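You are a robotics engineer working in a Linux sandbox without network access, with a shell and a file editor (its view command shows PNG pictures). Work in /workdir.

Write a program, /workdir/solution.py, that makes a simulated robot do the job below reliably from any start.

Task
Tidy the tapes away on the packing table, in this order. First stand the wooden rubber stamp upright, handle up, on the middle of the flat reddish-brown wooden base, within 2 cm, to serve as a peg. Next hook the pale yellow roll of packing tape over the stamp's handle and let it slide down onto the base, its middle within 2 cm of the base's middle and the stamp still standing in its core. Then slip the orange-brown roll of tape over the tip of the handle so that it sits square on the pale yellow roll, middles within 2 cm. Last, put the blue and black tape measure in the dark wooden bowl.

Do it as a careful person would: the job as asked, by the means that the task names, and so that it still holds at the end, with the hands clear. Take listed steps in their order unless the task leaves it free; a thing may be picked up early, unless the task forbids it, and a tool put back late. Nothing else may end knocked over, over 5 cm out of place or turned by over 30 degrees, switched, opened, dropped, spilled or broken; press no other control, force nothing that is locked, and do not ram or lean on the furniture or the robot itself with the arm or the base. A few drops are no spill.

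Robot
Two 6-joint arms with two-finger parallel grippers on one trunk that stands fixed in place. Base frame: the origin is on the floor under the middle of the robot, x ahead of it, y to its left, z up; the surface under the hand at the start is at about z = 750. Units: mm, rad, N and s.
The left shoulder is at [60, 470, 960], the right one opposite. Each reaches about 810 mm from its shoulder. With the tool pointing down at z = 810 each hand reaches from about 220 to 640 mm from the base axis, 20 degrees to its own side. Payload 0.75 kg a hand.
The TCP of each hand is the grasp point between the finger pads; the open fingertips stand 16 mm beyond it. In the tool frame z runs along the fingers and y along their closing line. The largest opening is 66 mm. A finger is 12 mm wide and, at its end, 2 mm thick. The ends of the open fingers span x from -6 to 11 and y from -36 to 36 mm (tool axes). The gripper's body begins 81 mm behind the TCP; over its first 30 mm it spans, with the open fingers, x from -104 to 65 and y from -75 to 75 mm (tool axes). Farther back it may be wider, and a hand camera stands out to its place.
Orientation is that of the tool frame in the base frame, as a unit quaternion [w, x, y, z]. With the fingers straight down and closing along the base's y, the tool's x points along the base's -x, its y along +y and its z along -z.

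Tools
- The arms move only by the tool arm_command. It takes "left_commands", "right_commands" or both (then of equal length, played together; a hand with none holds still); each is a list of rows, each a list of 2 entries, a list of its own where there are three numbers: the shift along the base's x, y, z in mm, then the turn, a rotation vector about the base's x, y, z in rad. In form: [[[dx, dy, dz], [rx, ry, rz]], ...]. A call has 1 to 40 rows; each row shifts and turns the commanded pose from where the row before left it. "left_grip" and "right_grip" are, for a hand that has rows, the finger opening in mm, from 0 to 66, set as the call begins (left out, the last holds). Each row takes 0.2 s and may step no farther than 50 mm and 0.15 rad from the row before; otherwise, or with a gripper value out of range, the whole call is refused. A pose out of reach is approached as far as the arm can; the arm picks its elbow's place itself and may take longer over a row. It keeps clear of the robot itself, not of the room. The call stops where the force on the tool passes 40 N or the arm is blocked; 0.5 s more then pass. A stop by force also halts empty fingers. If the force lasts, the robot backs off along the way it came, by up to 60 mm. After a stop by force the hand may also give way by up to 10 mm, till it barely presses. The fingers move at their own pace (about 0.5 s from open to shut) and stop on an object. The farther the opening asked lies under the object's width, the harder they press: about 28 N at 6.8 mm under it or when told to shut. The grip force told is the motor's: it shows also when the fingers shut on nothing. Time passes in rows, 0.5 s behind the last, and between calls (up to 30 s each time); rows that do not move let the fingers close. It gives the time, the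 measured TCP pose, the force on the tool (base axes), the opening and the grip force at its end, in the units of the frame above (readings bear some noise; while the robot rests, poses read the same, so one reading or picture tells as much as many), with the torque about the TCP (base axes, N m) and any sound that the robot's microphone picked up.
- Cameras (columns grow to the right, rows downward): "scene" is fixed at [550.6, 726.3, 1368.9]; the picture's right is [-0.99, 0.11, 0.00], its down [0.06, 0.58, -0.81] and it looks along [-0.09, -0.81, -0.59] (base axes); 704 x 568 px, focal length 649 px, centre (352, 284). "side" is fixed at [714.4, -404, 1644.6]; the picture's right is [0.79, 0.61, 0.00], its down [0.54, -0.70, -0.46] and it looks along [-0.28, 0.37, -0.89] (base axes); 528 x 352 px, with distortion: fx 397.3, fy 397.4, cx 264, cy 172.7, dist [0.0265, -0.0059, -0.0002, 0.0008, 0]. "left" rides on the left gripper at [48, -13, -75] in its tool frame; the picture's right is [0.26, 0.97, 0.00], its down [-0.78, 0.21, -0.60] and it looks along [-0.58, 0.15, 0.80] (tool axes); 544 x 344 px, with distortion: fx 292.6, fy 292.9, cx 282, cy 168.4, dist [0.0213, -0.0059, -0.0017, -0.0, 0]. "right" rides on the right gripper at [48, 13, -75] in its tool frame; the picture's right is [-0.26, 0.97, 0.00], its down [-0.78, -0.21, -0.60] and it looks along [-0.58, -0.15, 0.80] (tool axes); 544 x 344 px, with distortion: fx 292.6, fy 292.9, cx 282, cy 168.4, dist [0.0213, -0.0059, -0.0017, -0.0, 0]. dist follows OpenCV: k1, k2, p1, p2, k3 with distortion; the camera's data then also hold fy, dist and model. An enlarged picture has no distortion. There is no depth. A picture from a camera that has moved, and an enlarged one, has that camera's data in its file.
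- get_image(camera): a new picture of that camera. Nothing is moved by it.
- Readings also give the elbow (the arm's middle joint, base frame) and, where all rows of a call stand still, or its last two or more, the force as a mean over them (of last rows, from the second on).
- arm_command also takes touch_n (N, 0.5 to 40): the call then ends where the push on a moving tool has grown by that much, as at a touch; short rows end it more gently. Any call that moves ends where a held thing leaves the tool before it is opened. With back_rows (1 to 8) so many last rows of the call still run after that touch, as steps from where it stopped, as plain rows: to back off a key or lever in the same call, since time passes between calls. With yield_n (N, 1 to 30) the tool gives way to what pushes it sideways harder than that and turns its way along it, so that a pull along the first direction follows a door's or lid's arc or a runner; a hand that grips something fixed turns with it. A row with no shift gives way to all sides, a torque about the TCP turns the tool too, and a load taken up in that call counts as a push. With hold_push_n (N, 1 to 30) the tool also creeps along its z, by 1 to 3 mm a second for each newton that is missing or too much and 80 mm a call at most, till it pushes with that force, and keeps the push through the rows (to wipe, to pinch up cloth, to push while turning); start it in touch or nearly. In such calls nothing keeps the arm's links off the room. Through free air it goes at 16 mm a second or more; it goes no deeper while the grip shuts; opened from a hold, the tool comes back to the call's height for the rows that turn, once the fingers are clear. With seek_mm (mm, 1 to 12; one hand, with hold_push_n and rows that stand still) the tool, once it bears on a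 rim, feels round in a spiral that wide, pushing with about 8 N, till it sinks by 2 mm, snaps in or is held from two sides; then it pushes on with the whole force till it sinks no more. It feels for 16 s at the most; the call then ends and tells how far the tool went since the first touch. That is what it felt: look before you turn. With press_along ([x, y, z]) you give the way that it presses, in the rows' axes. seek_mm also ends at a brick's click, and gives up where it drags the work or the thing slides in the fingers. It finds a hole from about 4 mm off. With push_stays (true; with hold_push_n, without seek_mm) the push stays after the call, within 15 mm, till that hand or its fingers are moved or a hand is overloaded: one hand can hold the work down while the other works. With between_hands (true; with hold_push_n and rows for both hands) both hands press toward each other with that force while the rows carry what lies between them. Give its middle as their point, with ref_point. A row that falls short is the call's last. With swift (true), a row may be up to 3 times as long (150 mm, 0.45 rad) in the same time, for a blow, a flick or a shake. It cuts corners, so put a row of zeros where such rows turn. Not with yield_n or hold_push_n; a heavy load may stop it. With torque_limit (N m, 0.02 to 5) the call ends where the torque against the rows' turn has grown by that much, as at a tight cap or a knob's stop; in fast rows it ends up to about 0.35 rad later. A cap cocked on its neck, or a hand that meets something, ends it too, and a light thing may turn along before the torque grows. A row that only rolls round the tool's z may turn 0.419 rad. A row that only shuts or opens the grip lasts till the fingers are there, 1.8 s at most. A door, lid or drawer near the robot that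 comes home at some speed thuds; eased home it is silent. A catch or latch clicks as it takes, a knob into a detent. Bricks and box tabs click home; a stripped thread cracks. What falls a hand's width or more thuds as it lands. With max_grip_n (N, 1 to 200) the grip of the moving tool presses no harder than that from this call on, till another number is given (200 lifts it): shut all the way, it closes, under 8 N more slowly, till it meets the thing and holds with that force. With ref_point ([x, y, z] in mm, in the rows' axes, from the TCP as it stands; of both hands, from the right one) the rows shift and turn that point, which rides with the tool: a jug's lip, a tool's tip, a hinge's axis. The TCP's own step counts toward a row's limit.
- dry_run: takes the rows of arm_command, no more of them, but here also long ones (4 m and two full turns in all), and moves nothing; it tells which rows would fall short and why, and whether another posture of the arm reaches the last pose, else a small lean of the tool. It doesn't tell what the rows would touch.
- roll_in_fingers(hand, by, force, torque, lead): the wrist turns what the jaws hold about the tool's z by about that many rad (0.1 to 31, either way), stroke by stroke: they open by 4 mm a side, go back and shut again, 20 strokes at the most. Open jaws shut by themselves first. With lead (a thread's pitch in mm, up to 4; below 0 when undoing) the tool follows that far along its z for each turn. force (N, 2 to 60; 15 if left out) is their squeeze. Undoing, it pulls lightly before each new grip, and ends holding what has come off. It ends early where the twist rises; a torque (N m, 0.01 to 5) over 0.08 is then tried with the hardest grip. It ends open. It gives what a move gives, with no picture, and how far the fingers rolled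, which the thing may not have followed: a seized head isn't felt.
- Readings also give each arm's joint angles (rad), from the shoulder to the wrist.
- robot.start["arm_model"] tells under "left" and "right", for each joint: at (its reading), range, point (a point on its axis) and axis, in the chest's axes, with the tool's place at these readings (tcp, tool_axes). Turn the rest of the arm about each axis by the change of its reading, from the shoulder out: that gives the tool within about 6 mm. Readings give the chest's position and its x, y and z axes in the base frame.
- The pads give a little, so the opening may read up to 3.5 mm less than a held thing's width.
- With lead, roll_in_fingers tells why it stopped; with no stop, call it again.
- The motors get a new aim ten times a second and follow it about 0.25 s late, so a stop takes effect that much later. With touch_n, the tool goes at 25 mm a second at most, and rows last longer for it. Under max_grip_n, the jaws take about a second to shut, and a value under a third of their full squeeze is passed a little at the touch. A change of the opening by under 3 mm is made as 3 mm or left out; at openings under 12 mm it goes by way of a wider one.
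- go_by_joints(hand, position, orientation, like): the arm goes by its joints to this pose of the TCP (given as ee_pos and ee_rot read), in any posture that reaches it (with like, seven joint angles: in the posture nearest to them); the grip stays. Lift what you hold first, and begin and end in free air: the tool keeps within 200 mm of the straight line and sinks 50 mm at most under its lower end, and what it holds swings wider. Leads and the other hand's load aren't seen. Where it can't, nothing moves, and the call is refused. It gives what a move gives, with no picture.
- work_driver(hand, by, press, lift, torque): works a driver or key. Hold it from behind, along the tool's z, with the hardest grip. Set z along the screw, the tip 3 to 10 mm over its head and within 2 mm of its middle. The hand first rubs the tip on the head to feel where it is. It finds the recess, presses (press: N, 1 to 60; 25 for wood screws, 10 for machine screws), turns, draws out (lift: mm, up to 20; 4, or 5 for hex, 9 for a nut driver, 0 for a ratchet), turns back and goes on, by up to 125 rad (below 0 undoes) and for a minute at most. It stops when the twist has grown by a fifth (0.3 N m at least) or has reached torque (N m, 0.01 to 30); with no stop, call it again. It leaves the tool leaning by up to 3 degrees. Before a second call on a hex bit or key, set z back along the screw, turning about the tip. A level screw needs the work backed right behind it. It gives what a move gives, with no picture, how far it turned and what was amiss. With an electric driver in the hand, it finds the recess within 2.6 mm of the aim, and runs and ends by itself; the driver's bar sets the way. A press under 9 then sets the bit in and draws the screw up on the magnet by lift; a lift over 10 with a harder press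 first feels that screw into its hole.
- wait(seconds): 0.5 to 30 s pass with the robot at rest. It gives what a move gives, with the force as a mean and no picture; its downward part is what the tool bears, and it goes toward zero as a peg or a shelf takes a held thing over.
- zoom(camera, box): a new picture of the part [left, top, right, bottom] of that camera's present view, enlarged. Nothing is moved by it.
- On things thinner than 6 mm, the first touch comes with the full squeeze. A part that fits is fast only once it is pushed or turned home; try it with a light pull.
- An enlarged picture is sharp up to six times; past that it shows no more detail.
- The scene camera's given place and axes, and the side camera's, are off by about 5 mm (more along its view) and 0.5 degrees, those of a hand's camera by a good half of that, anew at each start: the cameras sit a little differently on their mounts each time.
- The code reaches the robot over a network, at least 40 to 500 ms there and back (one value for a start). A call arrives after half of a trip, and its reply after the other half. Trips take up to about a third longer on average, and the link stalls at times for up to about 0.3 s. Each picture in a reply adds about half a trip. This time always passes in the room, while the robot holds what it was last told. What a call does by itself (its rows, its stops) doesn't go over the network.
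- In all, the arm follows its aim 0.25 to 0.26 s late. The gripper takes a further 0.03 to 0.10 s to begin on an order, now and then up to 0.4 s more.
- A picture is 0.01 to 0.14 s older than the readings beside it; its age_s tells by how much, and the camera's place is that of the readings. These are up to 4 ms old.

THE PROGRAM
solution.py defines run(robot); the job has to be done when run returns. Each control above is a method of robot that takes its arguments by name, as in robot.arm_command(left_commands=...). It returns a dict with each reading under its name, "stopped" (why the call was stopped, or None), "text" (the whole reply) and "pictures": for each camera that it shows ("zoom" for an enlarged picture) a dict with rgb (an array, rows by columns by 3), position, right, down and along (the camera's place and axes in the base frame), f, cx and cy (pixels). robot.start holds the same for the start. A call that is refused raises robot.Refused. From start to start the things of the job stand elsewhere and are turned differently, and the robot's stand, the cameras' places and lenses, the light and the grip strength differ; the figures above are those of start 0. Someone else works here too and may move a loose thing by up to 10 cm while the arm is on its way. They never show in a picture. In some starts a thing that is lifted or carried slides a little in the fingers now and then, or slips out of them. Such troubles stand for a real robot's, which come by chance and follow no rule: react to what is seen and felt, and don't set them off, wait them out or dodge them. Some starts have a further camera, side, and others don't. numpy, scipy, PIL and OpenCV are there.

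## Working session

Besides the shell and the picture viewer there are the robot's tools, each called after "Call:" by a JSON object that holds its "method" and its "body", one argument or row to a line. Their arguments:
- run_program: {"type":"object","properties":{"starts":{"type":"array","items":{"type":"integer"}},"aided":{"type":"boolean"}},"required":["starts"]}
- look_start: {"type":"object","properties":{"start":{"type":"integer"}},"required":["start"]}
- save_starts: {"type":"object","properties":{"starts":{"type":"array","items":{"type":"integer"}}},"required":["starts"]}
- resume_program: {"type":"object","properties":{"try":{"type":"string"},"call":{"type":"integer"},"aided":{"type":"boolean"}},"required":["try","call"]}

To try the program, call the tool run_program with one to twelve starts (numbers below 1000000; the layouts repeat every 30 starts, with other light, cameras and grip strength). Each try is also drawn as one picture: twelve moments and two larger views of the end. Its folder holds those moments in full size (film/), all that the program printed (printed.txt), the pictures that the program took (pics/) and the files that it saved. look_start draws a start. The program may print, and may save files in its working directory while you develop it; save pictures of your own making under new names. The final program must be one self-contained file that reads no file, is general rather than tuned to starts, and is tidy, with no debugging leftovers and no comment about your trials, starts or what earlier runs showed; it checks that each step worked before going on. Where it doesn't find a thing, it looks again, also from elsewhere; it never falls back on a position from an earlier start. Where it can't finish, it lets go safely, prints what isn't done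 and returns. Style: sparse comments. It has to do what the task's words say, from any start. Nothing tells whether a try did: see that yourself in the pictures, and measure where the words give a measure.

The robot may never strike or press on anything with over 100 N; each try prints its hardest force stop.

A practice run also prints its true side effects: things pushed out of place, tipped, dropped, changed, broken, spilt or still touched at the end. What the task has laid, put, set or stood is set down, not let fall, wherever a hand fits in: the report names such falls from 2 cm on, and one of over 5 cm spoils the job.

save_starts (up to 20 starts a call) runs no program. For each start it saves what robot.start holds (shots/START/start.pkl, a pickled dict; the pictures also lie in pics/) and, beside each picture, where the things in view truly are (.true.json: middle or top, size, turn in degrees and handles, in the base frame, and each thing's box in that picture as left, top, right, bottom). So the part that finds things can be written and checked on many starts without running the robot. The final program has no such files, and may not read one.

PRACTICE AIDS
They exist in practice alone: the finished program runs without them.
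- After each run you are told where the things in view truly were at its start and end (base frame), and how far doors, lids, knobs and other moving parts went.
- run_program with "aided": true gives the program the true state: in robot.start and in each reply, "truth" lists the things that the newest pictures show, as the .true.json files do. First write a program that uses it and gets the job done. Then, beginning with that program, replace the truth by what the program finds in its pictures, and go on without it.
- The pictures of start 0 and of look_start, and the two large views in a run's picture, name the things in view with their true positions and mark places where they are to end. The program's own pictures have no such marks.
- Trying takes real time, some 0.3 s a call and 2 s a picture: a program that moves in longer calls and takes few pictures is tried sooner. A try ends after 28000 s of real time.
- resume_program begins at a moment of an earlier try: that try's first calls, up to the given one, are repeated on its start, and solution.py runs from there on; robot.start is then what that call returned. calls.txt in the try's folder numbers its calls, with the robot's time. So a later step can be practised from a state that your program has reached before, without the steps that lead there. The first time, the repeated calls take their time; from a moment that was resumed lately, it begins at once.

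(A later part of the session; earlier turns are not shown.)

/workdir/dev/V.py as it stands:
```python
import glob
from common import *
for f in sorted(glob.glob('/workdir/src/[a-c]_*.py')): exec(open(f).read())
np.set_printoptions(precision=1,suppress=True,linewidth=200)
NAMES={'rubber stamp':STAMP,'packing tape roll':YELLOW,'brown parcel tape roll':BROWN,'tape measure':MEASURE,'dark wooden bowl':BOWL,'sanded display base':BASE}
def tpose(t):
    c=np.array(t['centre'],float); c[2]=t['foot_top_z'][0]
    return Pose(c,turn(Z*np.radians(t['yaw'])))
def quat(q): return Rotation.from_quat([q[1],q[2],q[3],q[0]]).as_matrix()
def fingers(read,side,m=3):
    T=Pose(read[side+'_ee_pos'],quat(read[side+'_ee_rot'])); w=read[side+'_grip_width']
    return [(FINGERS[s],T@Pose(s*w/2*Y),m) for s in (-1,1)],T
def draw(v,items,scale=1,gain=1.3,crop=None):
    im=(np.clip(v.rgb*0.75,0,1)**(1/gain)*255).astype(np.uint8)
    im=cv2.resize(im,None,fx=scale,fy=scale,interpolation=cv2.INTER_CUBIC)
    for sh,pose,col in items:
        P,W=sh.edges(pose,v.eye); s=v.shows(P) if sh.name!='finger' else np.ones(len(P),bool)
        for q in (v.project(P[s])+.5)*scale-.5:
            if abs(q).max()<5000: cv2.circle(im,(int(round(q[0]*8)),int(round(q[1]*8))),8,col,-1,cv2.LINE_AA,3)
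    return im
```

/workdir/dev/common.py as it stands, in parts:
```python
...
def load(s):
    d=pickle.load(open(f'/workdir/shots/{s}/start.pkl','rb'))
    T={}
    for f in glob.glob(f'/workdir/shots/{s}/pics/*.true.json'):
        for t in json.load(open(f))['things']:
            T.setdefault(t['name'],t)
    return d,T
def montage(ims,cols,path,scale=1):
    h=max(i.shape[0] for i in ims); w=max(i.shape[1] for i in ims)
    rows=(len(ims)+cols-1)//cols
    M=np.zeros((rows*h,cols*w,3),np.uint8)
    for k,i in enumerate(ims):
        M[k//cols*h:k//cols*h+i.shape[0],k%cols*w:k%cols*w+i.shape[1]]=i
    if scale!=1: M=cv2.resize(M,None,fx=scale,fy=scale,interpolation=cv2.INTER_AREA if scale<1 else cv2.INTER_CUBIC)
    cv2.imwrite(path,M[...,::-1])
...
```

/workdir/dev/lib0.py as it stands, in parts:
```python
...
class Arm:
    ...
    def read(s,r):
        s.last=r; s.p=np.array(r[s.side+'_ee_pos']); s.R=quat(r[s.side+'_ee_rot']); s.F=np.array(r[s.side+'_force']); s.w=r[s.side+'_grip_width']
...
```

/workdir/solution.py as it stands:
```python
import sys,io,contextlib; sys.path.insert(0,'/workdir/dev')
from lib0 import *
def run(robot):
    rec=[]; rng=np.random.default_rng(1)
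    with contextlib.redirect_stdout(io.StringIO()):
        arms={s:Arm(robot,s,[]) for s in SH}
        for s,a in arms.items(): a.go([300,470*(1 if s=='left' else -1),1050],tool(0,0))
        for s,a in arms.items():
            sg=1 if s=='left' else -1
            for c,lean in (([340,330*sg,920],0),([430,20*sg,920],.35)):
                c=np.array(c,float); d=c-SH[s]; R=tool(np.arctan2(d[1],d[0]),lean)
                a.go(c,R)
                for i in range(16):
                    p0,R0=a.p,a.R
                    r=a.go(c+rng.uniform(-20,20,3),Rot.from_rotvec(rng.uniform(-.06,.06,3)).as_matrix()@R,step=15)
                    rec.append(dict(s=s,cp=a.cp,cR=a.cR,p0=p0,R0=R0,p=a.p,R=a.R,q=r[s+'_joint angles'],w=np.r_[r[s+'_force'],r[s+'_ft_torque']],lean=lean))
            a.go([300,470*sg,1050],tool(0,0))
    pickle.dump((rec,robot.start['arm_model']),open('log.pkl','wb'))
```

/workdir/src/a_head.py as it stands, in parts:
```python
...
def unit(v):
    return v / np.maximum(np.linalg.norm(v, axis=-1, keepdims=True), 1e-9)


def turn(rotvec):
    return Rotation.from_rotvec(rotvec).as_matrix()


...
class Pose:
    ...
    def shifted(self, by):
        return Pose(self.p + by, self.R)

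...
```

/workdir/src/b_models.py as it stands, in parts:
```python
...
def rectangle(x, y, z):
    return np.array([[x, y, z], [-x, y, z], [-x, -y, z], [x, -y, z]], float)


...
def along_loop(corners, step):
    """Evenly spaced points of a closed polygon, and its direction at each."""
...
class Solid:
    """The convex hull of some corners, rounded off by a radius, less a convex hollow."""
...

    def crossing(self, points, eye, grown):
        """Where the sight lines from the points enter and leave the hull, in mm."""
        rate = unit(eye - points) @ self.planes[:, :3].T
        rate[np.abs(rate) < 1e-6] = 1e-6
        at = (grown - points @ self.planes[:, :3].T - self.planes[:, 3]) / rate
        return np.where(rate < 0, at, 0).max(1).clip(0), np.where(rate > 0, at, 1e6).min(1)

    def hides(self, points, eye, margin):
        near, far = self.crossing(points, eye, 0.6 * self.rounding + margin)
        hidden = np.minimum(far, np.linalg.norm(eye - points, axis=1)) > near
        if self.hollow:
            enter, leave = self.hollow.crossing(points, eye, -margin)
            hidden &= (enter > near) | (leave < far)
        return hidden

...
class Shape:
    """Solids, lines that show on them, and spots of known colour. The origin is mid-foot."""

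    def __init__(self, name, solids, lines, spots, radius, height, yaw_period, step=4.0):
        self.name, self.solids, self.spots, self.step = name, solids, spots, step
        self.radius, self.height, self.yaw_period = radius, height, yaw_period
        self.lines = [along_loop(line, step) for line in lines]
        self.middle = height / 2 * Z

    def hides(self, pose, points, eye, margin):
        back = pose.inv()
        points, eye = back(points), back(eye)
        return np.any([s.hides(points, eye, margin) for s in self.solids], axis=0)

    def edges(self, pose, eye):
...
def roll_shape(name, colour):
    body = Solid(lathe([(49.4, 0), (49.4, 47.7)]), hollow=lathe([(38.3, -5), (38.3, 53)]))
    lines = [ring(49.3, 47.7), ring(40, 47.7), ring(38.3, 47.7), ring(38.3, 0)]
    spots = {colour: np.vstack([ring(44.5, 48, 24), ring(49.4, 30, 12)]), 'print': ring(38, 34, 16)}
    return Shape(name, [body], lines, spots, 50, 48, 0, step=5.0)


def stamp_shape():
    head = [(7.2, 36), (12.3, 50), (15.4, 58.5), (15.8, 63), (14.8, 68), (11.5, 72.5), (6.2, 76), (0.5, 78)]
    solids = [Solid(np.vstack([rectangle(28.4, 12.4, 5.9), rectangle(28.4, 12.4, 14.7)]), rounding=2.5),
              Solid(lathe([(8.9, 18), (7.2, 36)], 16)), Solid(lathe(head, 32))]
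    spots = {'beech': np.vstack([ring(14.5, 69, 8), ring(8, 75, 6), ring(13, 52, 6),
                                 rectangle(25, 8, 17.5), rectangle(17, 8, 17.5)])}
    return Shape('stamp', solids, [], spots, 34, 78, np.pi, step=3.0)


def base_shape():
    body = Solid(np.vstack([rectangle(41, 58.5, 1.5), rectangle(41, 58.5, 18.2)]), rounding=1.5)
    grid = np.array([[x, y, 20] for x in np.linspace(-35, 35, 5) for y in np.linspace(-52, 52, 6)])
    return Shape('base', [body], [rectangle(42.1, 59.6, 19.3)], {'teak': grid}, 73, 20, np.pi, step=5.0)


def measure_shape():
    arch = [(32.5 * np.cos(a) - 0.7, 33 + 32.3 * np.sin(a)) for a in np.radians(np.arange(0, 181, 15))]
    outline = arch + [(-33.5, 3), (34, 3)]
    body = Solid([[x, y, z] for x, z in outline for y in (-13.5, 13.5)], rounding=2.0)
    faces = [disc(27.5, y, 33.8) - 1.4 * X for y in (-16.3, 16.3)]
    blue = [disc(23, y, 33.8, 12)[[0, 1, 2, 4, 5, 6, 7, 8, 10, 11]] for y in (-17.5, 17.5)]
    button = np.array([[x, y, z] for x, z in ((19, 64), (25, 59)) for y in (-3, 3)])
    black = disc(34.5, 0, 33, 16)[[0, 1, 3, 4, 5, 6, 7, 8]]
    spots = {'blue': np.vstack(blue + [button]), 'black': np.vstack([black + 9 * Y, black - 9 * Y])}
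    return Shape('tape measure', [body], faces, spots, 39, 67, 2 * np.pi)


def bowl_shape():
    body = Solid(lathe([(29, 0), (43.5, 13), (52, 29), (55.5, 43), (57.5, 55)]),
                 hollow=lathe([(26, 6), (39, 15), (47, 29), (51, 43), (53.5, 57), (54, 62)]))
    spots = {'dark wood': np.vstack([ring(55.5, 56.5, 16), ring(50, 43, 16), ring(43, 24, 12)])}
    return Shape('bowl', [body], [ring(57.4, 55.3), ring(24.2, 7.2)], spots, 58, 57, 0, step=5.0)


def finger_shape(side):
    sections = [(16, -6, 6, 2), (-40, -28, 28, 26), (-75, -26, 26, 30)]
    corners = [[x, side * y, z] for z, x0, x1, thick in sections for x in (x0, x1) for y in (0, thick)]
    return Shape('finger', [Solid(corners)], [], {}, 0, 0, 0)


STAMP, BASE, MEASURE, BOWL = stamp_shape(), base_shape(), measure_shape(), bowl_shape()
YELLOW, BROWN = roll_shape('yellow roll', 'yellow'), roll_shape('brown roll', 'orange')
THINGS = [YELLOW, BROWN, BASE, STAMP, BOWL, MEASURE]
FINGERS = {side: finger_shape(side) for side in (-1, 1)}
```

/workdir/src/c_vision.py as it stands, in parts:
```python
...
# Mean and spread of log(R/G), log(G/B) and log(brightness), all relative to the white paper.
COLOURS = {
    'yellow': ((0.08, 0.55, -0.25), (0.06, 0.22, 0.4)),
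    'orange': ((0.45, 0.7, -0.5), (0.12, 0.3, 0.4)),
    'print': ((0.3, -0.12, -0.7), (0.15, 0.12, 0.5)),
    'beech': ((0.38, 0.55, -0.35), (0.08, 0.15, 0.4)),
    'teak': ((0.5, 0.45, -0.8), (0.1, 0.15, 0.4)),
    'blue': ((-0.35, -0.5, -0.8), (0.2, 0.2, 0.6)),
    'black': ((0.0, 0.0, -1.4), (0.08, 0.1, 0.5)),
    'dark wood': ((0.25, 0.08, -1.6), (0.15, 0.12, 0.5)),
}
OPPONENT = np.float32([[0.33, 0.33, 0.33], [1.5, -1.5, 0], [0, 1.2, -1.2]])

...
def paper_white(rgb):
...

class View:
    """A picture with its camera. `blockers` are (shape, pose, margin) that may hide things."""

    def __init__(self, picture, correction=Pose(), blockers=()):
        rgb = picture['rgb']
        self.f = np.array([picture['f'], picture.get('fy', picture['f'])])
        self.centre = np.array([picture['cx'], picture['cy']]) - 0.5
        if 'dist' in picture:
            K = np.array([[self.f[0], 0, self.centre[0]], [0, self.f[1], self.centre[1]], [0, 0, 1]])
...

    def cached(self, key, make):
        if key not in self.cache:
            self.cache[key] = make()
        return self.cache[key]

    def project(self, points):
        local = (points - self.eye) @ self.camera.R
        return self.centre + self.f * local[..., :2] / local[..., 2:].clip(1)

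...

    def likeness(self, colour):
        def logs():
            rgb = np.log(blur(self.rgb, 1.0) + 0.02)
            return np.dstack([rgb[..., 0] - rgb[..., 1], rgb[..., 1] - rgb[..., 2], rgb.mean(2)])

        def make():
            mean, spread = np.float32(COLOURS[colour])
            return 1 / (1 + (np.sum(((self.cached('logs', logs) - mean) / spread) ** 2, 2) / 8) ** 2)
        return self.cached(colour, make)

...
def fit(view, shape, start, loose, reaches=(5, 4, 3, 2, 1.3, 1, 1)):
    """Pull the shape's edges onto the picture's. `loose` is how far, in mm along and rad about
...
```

```bash
cd /workdir/dev; python -c "
from V import *
d,T=load(0)
print(d.keys())
print(d['arm_model'])
print(d['text'][:1500])
for k,t in T.items(): print(k,t)
"; python t6.py | grep -v '^ *\['
```

```text
dict_keys(['stopped', 'text', 't', 'left_ee_pos', 'left_ee_rot', 'left_force', 'left_ft_torque', 'left_grip_width', 'left_gripper_force', 'left_joint angles', 'left_elbow', 'right_ee_pos', 'right_ee_rot', 'right_force', 'right_ft_torque', 'right_grip_width', 'right_gripper_force', 'right_joint angles', 'right_elbow', 'chest position', 'chest axes', 'pictures', 'arm_model'])
{'left': {'at': [0.93113, 0.41678, 0.0, 1.21545, 0.00017, 1.52315, 0.92869], 'range': [[-3.05433, 3.05433], [-1.81514, 1.22173], [0.0, 0.0], [0.03491, 3.10669], [-3.05433, 3.05433], [-1.8326, 2.19911], [-3.05433, 3.05433]], 'point': [[60.0, 470.0, -48.0], [60.0, 470.0, 0.0], [60.0, 470.0, 0.0], [165.0, 328.9, 250.2], [284.2, 168.7, 237.9], [343.8, 88.6, 231.8], [342.9, 89.8, 127.0]], 'axis': [[0.0, 0.0, -1.0], [0.8023, 0.597, 0.0], [0.0, 0.0, 0.0], [0.8023, 0.597, 0.0], [-0.5958, 0.8008, 0.0615], [0.8023, 0.597, -0.0002], [0.0084, -0.011, 0.9999]], 'slides': [False, False, False, False, False, False, False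], 'tcp': [342.2, 90.8, 32.0], 'tool_axes': [[-1.0, 0.0015, 0.0076], [0.0016, 0.9999, 0.0109], [-0.0076, 0.011, -0.9999]]}, 'right': {'at': [0.70424, 0.10769, 0.0, 1.42803, -0.00105, 1.61478, 0.70005], 'range': [[-3.05433, 3.05433], [-1.81514, 1.22173], [0.0, 0.0], [0.03491, 3.10669], [-3.05433, 3.05433], [-1.8326, 2.19911], [-3.05433, 3.05433]], 'point': [[60.0, -470.0, -48.1], [60.0, -470.0, 0.0], [60.0, -470.0, 0.0], [129.7, -410.8, 291.9], [282.0, -281.4, 298.9], [358.2, -216.7, 302.4], [357.5, -217.3, 197.6]], 'axis': [[0.0, 0.0, 1.0], [-0.6475, 0.7621, 0.0], [0.0, 0.0, 0.0], [-0.6475, 0.7621, 0.0], [0.7616, 0.6471, 0.035], [-0.6475, 0.7621, -0.001], [-0.0061, -0.0065, -1.0]], 'slides': [False, False, False, False, False, False, False], 'tcp': [357.0, -218.0, 102.6], 'tool_axes': [[-1.0, -0.0034, 0.0053], [-0.0034, 1.0, -0.0065], [-0.0053, -0.0065, -1.0]]}}
t: 0.0
left_ee_pos: [342.0, 90.8, 992.0]
left_ee_rot: [-0.004, 0.001, 1.0, 0.005]
left_force: [1.2, -1.6, 0.5]
left_ft_torque: [0.02, 0.01, 0.01]
left_grip_width: 65.9
left_gripper_force: 0.0
left_joint angles: [0.93, 0.417, 0.0, 1.215, 0.0, 1.524, 0.929]
left_elbow: [164.9, 329.1, 1209.9]
right_ee_pos: [357.0, -218.0, 1062.7]
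right_ee_rot: [-0.003, -0.002, 1.0, -0.004]
right_force: [0.5, 1.1, -0.8]
right_ft_torque: [-0.03, -0.03, 0.01]
right_grip_width: 65.9
right_gripper_force: 0.0
right_joint angles: [0.705, 0.108, 0.0, 1.428, -0.002, 1.614, 0.7]
right_elbow: [130.1, -411.0, 1251.9]
chest position: [0.2, 0.1, 960.1]
chest axes: [[1.0, 0.0, 0.0], [0.0, 1.0, 0.0], [0.0, 0.0, 1.0]]
rubber stamp {'name': 'rubber stamp', 'centre': [542.0, -340.0, 789.0], 'size': [62.0, 32.0, 78.0], 'yaw': 90.0, 'tilt': 0, 'foot_top_z': [750.0, 828.0], 'handles': [[542.0, -340.0, 811.0]], 'box': [204, 284, 233, 317]}
sanded display base {'name': 'sanded display base', 'centre': [428.0, -77.0, 760.0], 'size': [85.0, 120.0, 20.0], 'yaw': 45.0, 'tilt': 0, 'foot_top_z': [750.0, 770.0], 'box': [234, 160, 274, 209]}
packing tape roll {'name': 'packing tape roll', 'centre': [393.0, -251.0, 774.0], 'size': [99.0, 98.0, 48.0], 'yaw': 14.0, 'tilt': 0, 'foot_top_z': [750.0, 798.0], 'box': [171, 203, 218, 251]}
brown parcel tape roll {'name': 'brown parcel tape roll', 'centre': [408.0, 103.0, 774.0], 'size': [99.0, 98.0, 48.0], 'yaw': -49.0, 'tilt': 0, 'foot_top_z': [750.0, 798.0], 'box': [271, 108, 310, 150]}
tape measure {'name': 'tape measure', 'centre': [402.0, 325.0, 783.0], 'size': [72.0, 32.0, 67.0], 'yaw': 43.0, 'tilt': 1, 'foot_top_z': [750.0, 817.0], 'box': [320, 62, 348, 87]}
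wood bowl {'name': 'wood bowl', 'top': [689.0, 111.0, 757.0], 'size': [47.0, 47.0], 'yaw': -4.0}
dark red pen {'name': 'dark red pen', 'centre': [627.0, -37.0, 757.0], 'size': [100.0, 12.0, 13.0], 'yaw': 78.0, 'tilt': 9, 'foot_top_z': [749.0, 764.0], 'box': [313, 206, 345, 233]}
dark wooden bowl {'name': 'dark wooden bowl', 'centre': [689.0, 111.0, 778.0], 'size': [116.0, 113.0, 57.0], 'yaw': -4.0, 'tilt': 0, 'foot_top_z': [750.0, 807.0], 'box': [364, 159, 415, 205]}
2 left 0 fk 0.5 9±3 3±5 | 18±7 -7±3 | 3±4 -18±4 | -4±2 -12±4 | 1±2 -7±4 | 16±5 5±6
2 left 1 fk 0.7 8±2 -0±1 | 12±5 -33±4 | -9±9 -33±8 | -6±3 -16±5 | 18±8 10±4 | 18±5 6±4
2 right 0 fk 0.5 21±3 14±3 | 26±10 -3±4 | 9±5 -10±3 | -18±4 -26±2 | -16±3 -29±4 | 31±6 23±6
2 right 1 fk 0.8 11±1 6±1 | 9±15 -29±4 | -5±8 -22±6 | -25±2 -32±2 | 3±4 -11±6 | 30±3 20±3
17 left 0 fk 0.4 12±3 4±4 | 22±1 -6±4 | 11±4 -5±3 | -11±3 -21±2 | -9±4 -20±3 | 20±5 10±5
17 left 1 fk 0.9 10±1 5±1 | 6±10 -36±1 | 3±6 -16±7 | -19±3 -24±4 | 5±4 -8±7 | 23±4 16±3
17 right 0 fk 0.7 15±2 7±2 | 20±10 -6±2 | 3±2 -13±3 | -15±3 -22±3 | -3±3 -14±4 | 26±3 13±4
17 right 1 fk 0.8 9±2 1±1 | 2±14 -34±3 | -3±7 -21±6 | -18±3 -26±3 | 8±4 -5±6 | 24±3 13±3
```

```bash
cd /workdir/dev; python t3.py | head -40; cat ../runs/006_start35/solution.py
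```

```text
4 r stamp         tilt(rad,tan) [0.9 2. ] yaw -0.1 tcp err [-0.5 -5.4 -3. ] 0.83 0.59 1.00
4 r stamp         tilt(rad,tan) [0.8 1.8] yaw 0.1 tcp err [-0.8 -6.1 -4.4] 0.80 0.57 1.00
4 r yellow roll   tilt(rad,tan) [0.2 1.6] yaw -0.0 tcp err [-3.2 -7.6 -5. ] 0.81 0.95 0.96
4 r yellow roll   tilt(rad,tan) [0.4 1.2] yaw -0.0 tcp err [-4.  -9.2 -5.4] 0.88 0.95 0.86
4 r base          tilt(rad,tan) [-2.   4.1] yaw -0.3 tcp err [ 4.1 -1.1 -0.6] 0.83 0.91 0.93
4 r base          tilt(rad,tan) [-0.8  2.9] yaw -0.3 tcp err [-0.5 -6.8 -3.4] 0.85 0.90 0.86
4 l base          tilt(rad,tan) [ 1.  -0.1] yaw 0.2 tcp err [ 6.2  4.9 -2. ] 0.93 0.84 0.87
4 l base          tilt(rad,tan) [ 1.  -0.5] yaw 0.1 tcp err [ 5.6  2.6 -2.4] 0.93 0.81 0.75
4 l brown roll    tilt(rad,tan) [ 2.  -1.1] yaw -0.0 tcp err [ 4.2  2.  -4.2] 0.84 0.75 1.00
4 l brown roll    tilt(rad,tan) [ 1.6 -1.1] yaw -0.0 tcp err [ 4.   1.7 -4.4] 0.82 0.74 0.94
4 l tape measure  tilt(rad,tan) [-0.8 -4.8] yaw -0.5 tcp err [-8.   9.2 -6.9] 0.69 0.76 1.00
4 l tape measure  tilt(rad,tan) [ 2.9 -0.3] yaw -0.2 tcp err [ 1.7 -0.1 -1. ] 0.75 0.74 1.00
4 l bowl          tilt(rad,tan) [ 0.1 -0.5] yaw -0.0 tcp err [ 5.2  7.1 -1.6] 0.83 0.84 0.90
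4 l bowl          tilt(rad,tan) [-1.2 -4.6] yaw -0.0 tcp err [-3.3  7.6 -6.6] 0.66 0.85 0.86
28 r stamp         tilt(rad,tan) [-4.4  0.7] yaw 2.5 tcp err [ 1.6 -5.4  9.4] 0.78 0.61 1.00
28 r stamp         tilt(rad,tan) [-4.   0.4] yaw 2.8 tcp err [ 0.6 -2.2  6.8] 0.79 0.62 1.00
28 r yellow roll   tilt(rad,tan) [-4.9 -0.1] yaw -0.0 tcp err [0.8 0.9 5.3] 0.78 0.96 0.93
28 r yellow roll   tilt(rad,tan) [-4.6 -0.2] yaw -0.0 tcp err [1.  2.3 4.1] 0.80 0.95 0.92
28 r base          tilt(rad,tan) [-3.6  2.8] yaw 2.8 tcp err [ 9.  -0.8 10. ] 0.94 0.91 0.87
28 r base          tilt(rad,tan) [-6.1  2.7] yaw 2.8 tcp err [7.9 7.  5.1] 0.80 0.92 0.77
28 l base          tilt(rad,tan) [4.8 0.8] yaw 1.1 tcp err [  8.  -19.1  -3.9] 0.75 0.84 0.92
28 l base          tilt(rad,tan) [3.5 5. ] yaw -0.7 tcp err [ 12.9 -13.3   4.9] 0.67 0.83 0.83
28 l brown roll    tilt(rad,tan) [-0.1 -0.5] yaw -0.0 tcp err [-1.6 -4.8  2.6] 0.90 0.79 1.00
28 l brown roll    tilt(rad,tan) [-0.2 -0.7] yaw -0.0 tcp err [-2.2 -4.   2.5] 0.90 0.76 1.00
28 l tape measure  tilt(rad,tan) [ 1.1 -1.8] yaw -2.7 tcp err [-7.8 -8.8  1.5] 0.87 0.91 1.00
28 l tape measure  tilt(rad,tan) [-0.7 -2.9] yaw -2.3 tcp err [-7.7 -3.   1.5] 0.80 0.90 1.00
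28 l bowl          tilt(rad,tan) [-1.3 -1. ] yaw -0.0 tcp err [-3.6 -1.6 -0.3] 0.80 0.80 1.00
28 l bowl          tilt(rad,tan) [-1.6  0.1] yaw -0.0 tcp err [-1.1 -1.9  2.2] 0.75 0.76 0.82
35 r stamp         tilt(rad,tan) [ 0.4 -0.6] yaw 0.4 tcp err [3.6 2.1 4.7] 0.84 0.58 1.00
35 r stamp         tilt(rad,tan) [ 0.4 -0.7] yaw 0.4 tcp err [3.3 1.9 3.5] 0.83 0.59 1.00
35 r yellow roll   tilt(rad,tan) [-0.1 -1.1] yaw -0.0 tcp err [3.5 5.6 3.3] 0.83 0.97 1.00
35 r yellow roll   tilt(rad,tan) [ 0.2 -1.6] yaw -0.0 tcp err [2.9 4.4 2.7] 0.88 0.97 0.96
35 r base          tilt(rad,tan) [-1.9 -0.2] yaw 0.9 tcp err [ 6.2 12.   3.7] 0.94 0.92 1.00
35 r base          tilt(rad,tan) [ 0.  -1.5] yaw 1.1 tcp err [2.8 5.2 2.8] 0.98 0.91 0.83
35 l base          tilt(rad,tan) [-1.5 -0. ] yaw 1.3 tcp err [-2.1  3.9 -0.4] 0.93 0.77 0.87
35 l base          tilt(rad,tan) [-1.2 -0.1] yaw 1.7 tcp err [-2.6  4.3 -0.3] 0.96 0.77 0.82
35 l brown roll    tilt(rad,tan) [-1.3 -0.2] yaw -0.0 tcp err [-2.1  1.8 -1.6] 0.83 0.73 1.00
35 l brown roll    tilt(rad,tan) [-1.3 -0.3] yaw -0.0 tcp err [-2.3  2.4 -1.3] 0.85 0.73 0.94
35 l tape measure  tilt(rad,tan) [-0.5 -1.6] yaw 0.9 tcp err [-5.5 -2.7 -2.8] 0.79 0.86 1.00
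35 l tape measure  tilt(rad,tan) [-4.5 -0.5] yaw 2.1 tcp err [-4.5  6.8  0.2] 0.69 0.86 1.00
import sys; sys.path.insert(0,'/workdir/dev')
from lib0 import *
def run(robot):
    log=[]
    T=truth(robot.start)
    for n in ['rubber stamp','packing tape roll','brown parcel tape roll','tape measure','dark wooden bowl','sanded display base']:
        if n in T: zoom(robot,'scene',T[n]['centre'],80 if n[0] in 'sd' else 65,log,n)
    arms={s:Arm(robot,s,log) for s in SH}
    for s,a in arms.items():
        try: zoom(robot,'scene',a.p+[0,0,50],110,log,'hand'+s); log[-1]['pose']=(a.p,a.R)
        except robot.Refused: pass
    for s,a in arms.items():
        sg=1 if s=='left' else -1
        a.go([300,sg*470,1050],tool(0,0))
    for s,names in (('right',['rubber stamp','packing tape roll','sanded display base']),('left',['sanded display base','brown parcel tape roll','tape measure','dark wooden bowl'])):
        a=arms[s]; sg=1 if s=='left' else -1
        for n in names:
            if n not in T: continue
            c=np.array(T[n]['centre']); d=c-SH[s]; az=np.arctan2(d[1],d[0]); D=np.hypot(*d[:2])
            for h in (170,100):
                back=0.45*(h+75)-48
                lean=np.arcsin(np.clip((D-back-540)/(200+h),0,0.7))
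                R=tool(az,lean)
                p=c-R[:,2]*h+R[:,0]*back; p[2]=max(p[2],870)
                a.go(p,R,tag=n); a.pic(n)
        a.go(a.cp+[0,0,100]); a.go([300,sg*470,1050],tool(0,0))
    pickle.dump(log,open('log.pkl','wb'))
```

View /workdir/dev/a.png

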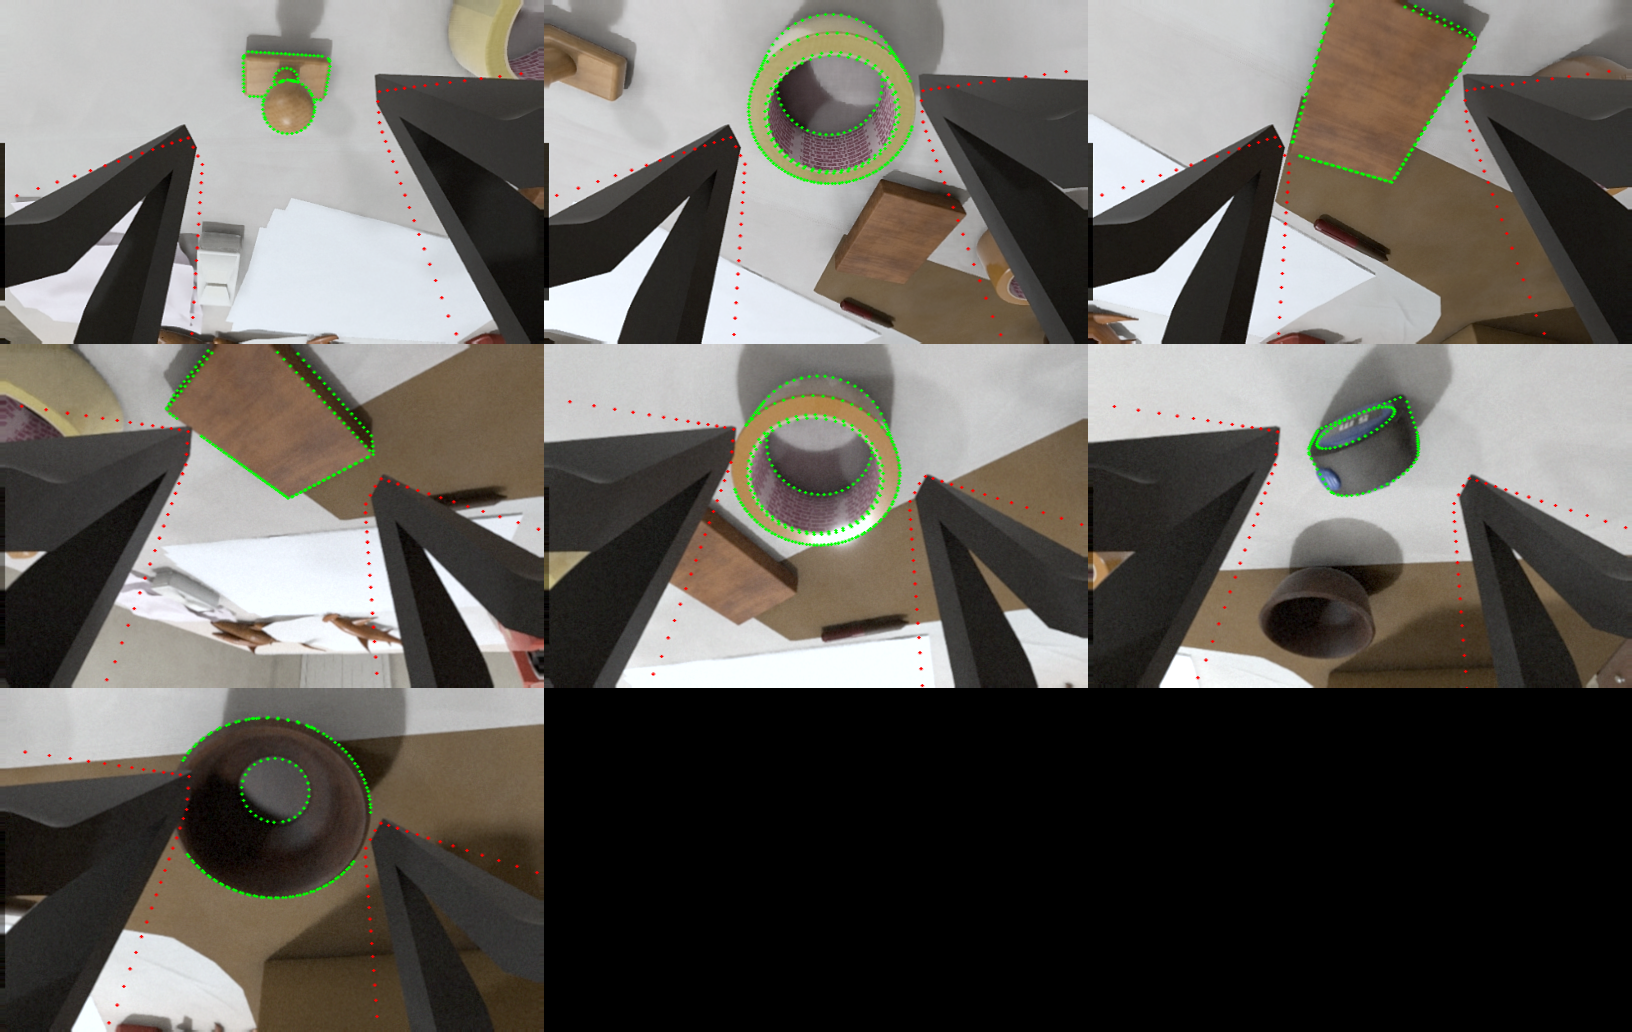

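```bash
cd /workdir; python - <<'EOF'
import re
p='src/b_models.py'; s=open(p).read()
s=s.replace('''    def crossing(self, points, eye, grown):''','''    def distance(self, points):
        outside = (points @ self.planes[:, :3].T + self.planes[:, 3]).max(-1) - self.rounding
        return np.maximum(outside, -self.hollow.distance(points)) if self.hollow else outside

    def crossing(self, points, eye, grown):''')
s=s.replace('''    def __init__(self, name, solids, lines, spots, radius, height, yaw_period, step=4.0):
        self.name, self.solids, self.spots, self.step = name, solids, spots, step
        self.radius, self.height, self.yaw_period = radius, height, yaw_period
        self.lines = [along_loop(line, step) for line in lines]
        self.middle = height / 2 * Z
''','''    def __init__(self, name, solids, lines=(), spots=(), yaw_period=0, tilt_doubt=0.05, step=4.0):
        self.name, self.solids, self.spots, self.step = name, solids, dict(spots), step
        self.yaw_period, self.tilt_doubt = yaw_period, tilt_doubt
        self.lines = [along_loop(line, step) for line in lines]
        self.corners = np.vstack([s.corners + way * s.rounding * Z for s in solids for way in (-1, 1)])
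        self.middle = self.corners[:, 2].max() / 2 * Z

    def distance(self, pose, points):
        return np.min([s.distance(pose.inv()(points)) for s in self.solids], axis=0)
''')
s=s.replace("spots, 50, 48, 0, step=5.0)","spots, tilt_doubt=0.008, step=5.0)")
s=s.replace("spots, 34, 78, np.pi, step=3.0)","spots, np.pi, tilt_doubt=0.012, step=3.0)")
s=s.replace("{'teak': grid}, 73, 20, np.pi, step=5.0)","{'teak': grid}, np.pi, step=5.0)")
s=s.replace("spots, 39, 67, 2 * np.pi)","spots, 2 * np.pi)")
s=s.replace("spots, 58, 57, 0, step=5.0)","spots, tilt_doubt=0.03, step=5.0)")
s=s.replace("rectangle(28.4, 12.4, 5.9)","rectangle(28.4, 12.4, 5.9)")
i=s.index('def finger_shape'); j=s.index('STAMP, BASE, MEASURE, BOWL =')
s=s[:i]+'''def finger_corners(sections, opening):
    return [np.array([[x, side * (y + opening / 2), z] for z, xs, ys in sections for x in xs for y in ys])
            for side in (-1, 1)]


def finger_shape(sections, opening):
    return Shape('fingers', [Solid(corners) for corners in finger_corners(sections, opening)], step=1.5)


# Sections of a finger in the tool frame: z, its span in x, and its span outward from the pad.
FINGER = [(15.8, (-1.2, 8.6), (0, 2)), (-25, (-16, 16.7), (4.1, 20.2)),
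          (-48, (-26, 26), (5, 29)), (-78, (-26, 26), (5, 29))]
'''+s[j:]
s=s.replace("FINGERS = {side: finger_shape(side) for side in (-1, 1)}\n","")
open(p,'w').write(s)

p='src/c_vision.py'; s=open(p).read()
i=s.index("COLOURS = {"); j=s.index("OPPONENT")
s=s[:i]+'''COLOURS = {
    'yellow': ((0.08, 0.42, -0.33), (0.05, 0.17, 0.35)),
    'orange': ((0.33, 0.5, -0.6), (0.09, 0.22, 0.4)),
    'print': ((0.27, -0.1, -0.65), (0.12, 0.1, 0.45)),
    'beech': ((0.25, 0.35, -0.43), (0.07, 0.13, 0.35)),
    'teak': ((0.39, 0.37, -0.9), (0.07, 0.12, 0.35)),
    'blue': ((-0.17, -0.35, -0.9), (0.14, 0.16, 0.55)),
    'black': ((0.02, 0.03, -1.25), (0.07, 0.09, 0.45)),
    'dark wood': ((0.3, 0.18, -1.85), (0.12, 0.12, 0.55)),
}
'''+s[j:]
i=s.index("class View:"); j=s.index("    def cached(self")
s=s[:i]+'''class Camera:
    """A camera's geometry. `blockers` are (shape, pose, margin) that may hide things from it."""

    def __init__(self, picture):
        axes = Rotation.from_matrix(np.c_[picture['right'], picture['down'], picture['along']]).as_matrix()
        self.pose = Pose(picture['position'], axes)
        self.f = np.array([picture['f'], picture.get('fy', picture['f'])])
        self.centre = np.array([picture['cx'], picture['cy']]) - 0.5
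        self.size = np.array(picture['rgb'].shape[1::-1])
        self.blockers = []

    @property
    def eye(self):
        return self.pose.p

    def project(self, points):
        local = (points - self.eye) @ self.pose.R
        return self.centre + self.f * local[..., :2] / local[..., 2:].clip(1)

    def holds(self, uv, border=3):
        return np.all((uv >= border) & (uv <= self.size - 1 - border), axis=-1)

    def shows(self, points, border=3):
        seen = self.holds(self.project(points), border)
        for shape, pose, margin in self.blockers:
            if seen.any():
                seen[seen] = ~shape.hides(pose, points[seen], self.eye, margin)
        return seen

    def share(self, shape, pose, border=3):
        """How much of the shape's outline is in view."""
        return self.shows(shape.edges(pose, self.eye)[0], border).mean()

    def scale(self, point):
        """Pixels to the millimetre."""
        return self.f[0] / max((point - self.eye) @ self.pose.R[:, 2], 40)

    def normals(self, points, ways):
        return unit(self.project(points + 0.1 * ways) - self.project(points))[:, ::-1] * [1, -1]


class View(Camera):
    def __init__(self, picture):
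        super().__init__(picture)
        rgb = picture['rgb']
        if 'dist' in picture:
            K = np.array([[self.f[0], 0, self.centre[0]], [0, self.f[1], self.centre[1]], [0, 0, 1]])
            maps = cv2.initUndistortRectifyMap(K, np.array(picture['dist'], float), None, K,
                                               rgb.shape[1::-1], cv2.CV_32FC1)
            rgb = cv2.remap(rgb, *maps, cv2.INTER_LINEAR, borderMode=cv2.BORDER_REPLICATE)
        self.rgb = np.float32(rgb) / paper_white(np.float32(rgb))
        self.cache = {}

'''+s[j:]
i=s.index("    def project(self, points):",s.index("    def cached(self")); j=s.index("    def likeness(self")
s=s[:i]+s[j:]
open(p,'w').write(s)
EOF
cat > dev/V.py <<'EOF'
import glob
from common import *
for f in sorted(glob.glob('/workdir/src/[a-z]_*.py')): exec(compile(open(f).read(),f,'exec'))
np.set_printoptions(precision=1,suppress=True,linewidth=200)
NAMES={'rubber stamp':STAMP,'packing tape roll':YELLOW,'brown parcel tape roll':BROWN,'tape measure':MEASURE,'dark wooden bowl':BOWL,'sanded display base':BASE}
BYNAME={s.name:s for s in THINGS}
def tpose(t):
    c=np.array(t['centre'],float); c[2]=t['foot_top_z'][0]
    return Pose(c,turn(Z*np.radians(t['yaw'])))
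def quat(q): return Rotation.from_quat([q[1],q[2],q[3],q[0]]).as_matrix()
def draw(v,items,scale=1,gain=1.3,crop=None):
    im=(np.clip(v.rgb*0.75,0,1)**(1/gain)*255).astype(np.uint8)
    im=cv2.resize(im,None,fx=scale,fy=scale,interpolation=cv2.INTER_CUBIC)
    old=v.blockers
    for sh,pose,col in items:
        v.blockers=[b for b in old if b[0] is not sh]
        P,W=sh.edges(pose,v.eye); s=v.shows(P) if sh.name!='fingers' else np.ones(len(P),bool)
        for q in (v.project(P[s])+.5)*scale-.5:
            if abs(q).max()<5000: cv2.circle(im,(int(round(q[0]*8)),int(round(q[1]*8))),8,col,-1,cv2.LINE_AA,3)
    v.blockers=old
    return im
EOF
cat > dev/t7.py <<'EOF'
from V import *
E={0:[],1:[]}; ims=[]
for s in range(40):
    d,T=load(s)
    for side in ('left','right'):
        v=View(d['pictures'][side]); H=Pose(d[side+'_ee_pos'],quat(d[side+'_ee_rot'])); w=d[side+'_grip_width']
        tips=finger_shape(FINGER[:2],w)
        for k in (0,1):
            v.blockers=[(finger_shape(FINGER[1:],w),H,0.3)] if k else []
            g=max((fit(v,tips,H.shifted(v.pose.R@[a,b,0]),[3,3,3,1e-4,1e-4,1e-4],(3,2,1,1)) for a in (-2,2) for b in (-4,0,4)),key=lambda g:g.outline)
            E[k].append(np.r_[H.inv()(g.pose.p),g.outline,g.in_view])
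        if s in(0,5,35): ims.append(draw(v,[(finger_shape(FINGER,w),g.pose,(255,0,0))],gain=1.6))
for k in E:
    e=np.array(E[k]); print(k,e.mean(0).round(2).tolist(),e.std(0).round(2).tolist(),np.sort(e[:,3])[:6].round(2).tolist())
dd=np.array(E[0])-np.array(E[1]); print(dd.std(0).round(2).tolist(),abs(dd).max(0).round(2).tolist())
montage(ims,3,'a.png')
EOF
cd dev; python t7.py; python t2.py 2>&1 | grep -v '^[a-z ]* \[\[' 
```

```text
0 [0.12, 0.06, 0.06, 0.68, 0.98] [2.41, 1.81, 2.0, 0.09, 0.03] [0.38, 0.43, 0.43, 0.45, 0.51, 0.51]
1 [0.17, 0.1, 0.11, 0.92, 0.66] [2.57, 1.92, 2.71, 0.08, 0.03] [0.49, 0.62, 0.64, 0.7, 0.71, 0.83]
[0.75, 1.18, 2.03, 0.07, 0.04] [2.88, 6.05, 9.43, 0.51, 0.43]
scene yellow roll 40 / 40 err max 19 score min 0.68 med 0.82 t 0.6 bad [] yaw []
scene brown roll 40 / 40 err max 21 score min 0.64 med 0.83 t 0.5 bad [] yaw []
scene base 40 / 40 err max 19 score min 0.73 med 0.90 t 1.0 bad [] yaw []
scene stamp 40 / 40 err max 24 score min 0.64 med 0.72 t 1.8 bad [] yaw []
scene bowl 40 / 40 err max 21 score min 0.49 med 0.73 t 0.3 bad [] yaw []
scene tape measure 40 / 40 err max 24 score min 0.56 med 0.78 t 5.4 bad [] yaw []
side yellow roll 40 / 40 err max 14 score min 0.65 med 0.85 t 0.6 bad [] yaw []
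side brown roll 40 / 40 err max 15 score min 0.67 med 0.80 t 0.5 bad [] yaw []
side base 40 / 40 err max 20 score min 0.52 med 0.89 t 1.2 bad [] yaw []
side stamp 40 / 40 err max 14 score min 0.56 med 0.66 t 1.8 bad [] yaw []
side bowl 40 / 40 err max 16 score min 0.48 med 0.67 t 0.3 bad [] yaw []
side tape measure 38 / 40 err max 18 score min 0.49 med 0.80 t 5.6 bad [(12, 1, 0.59), (34, 1, 0.44)] yaw []
```

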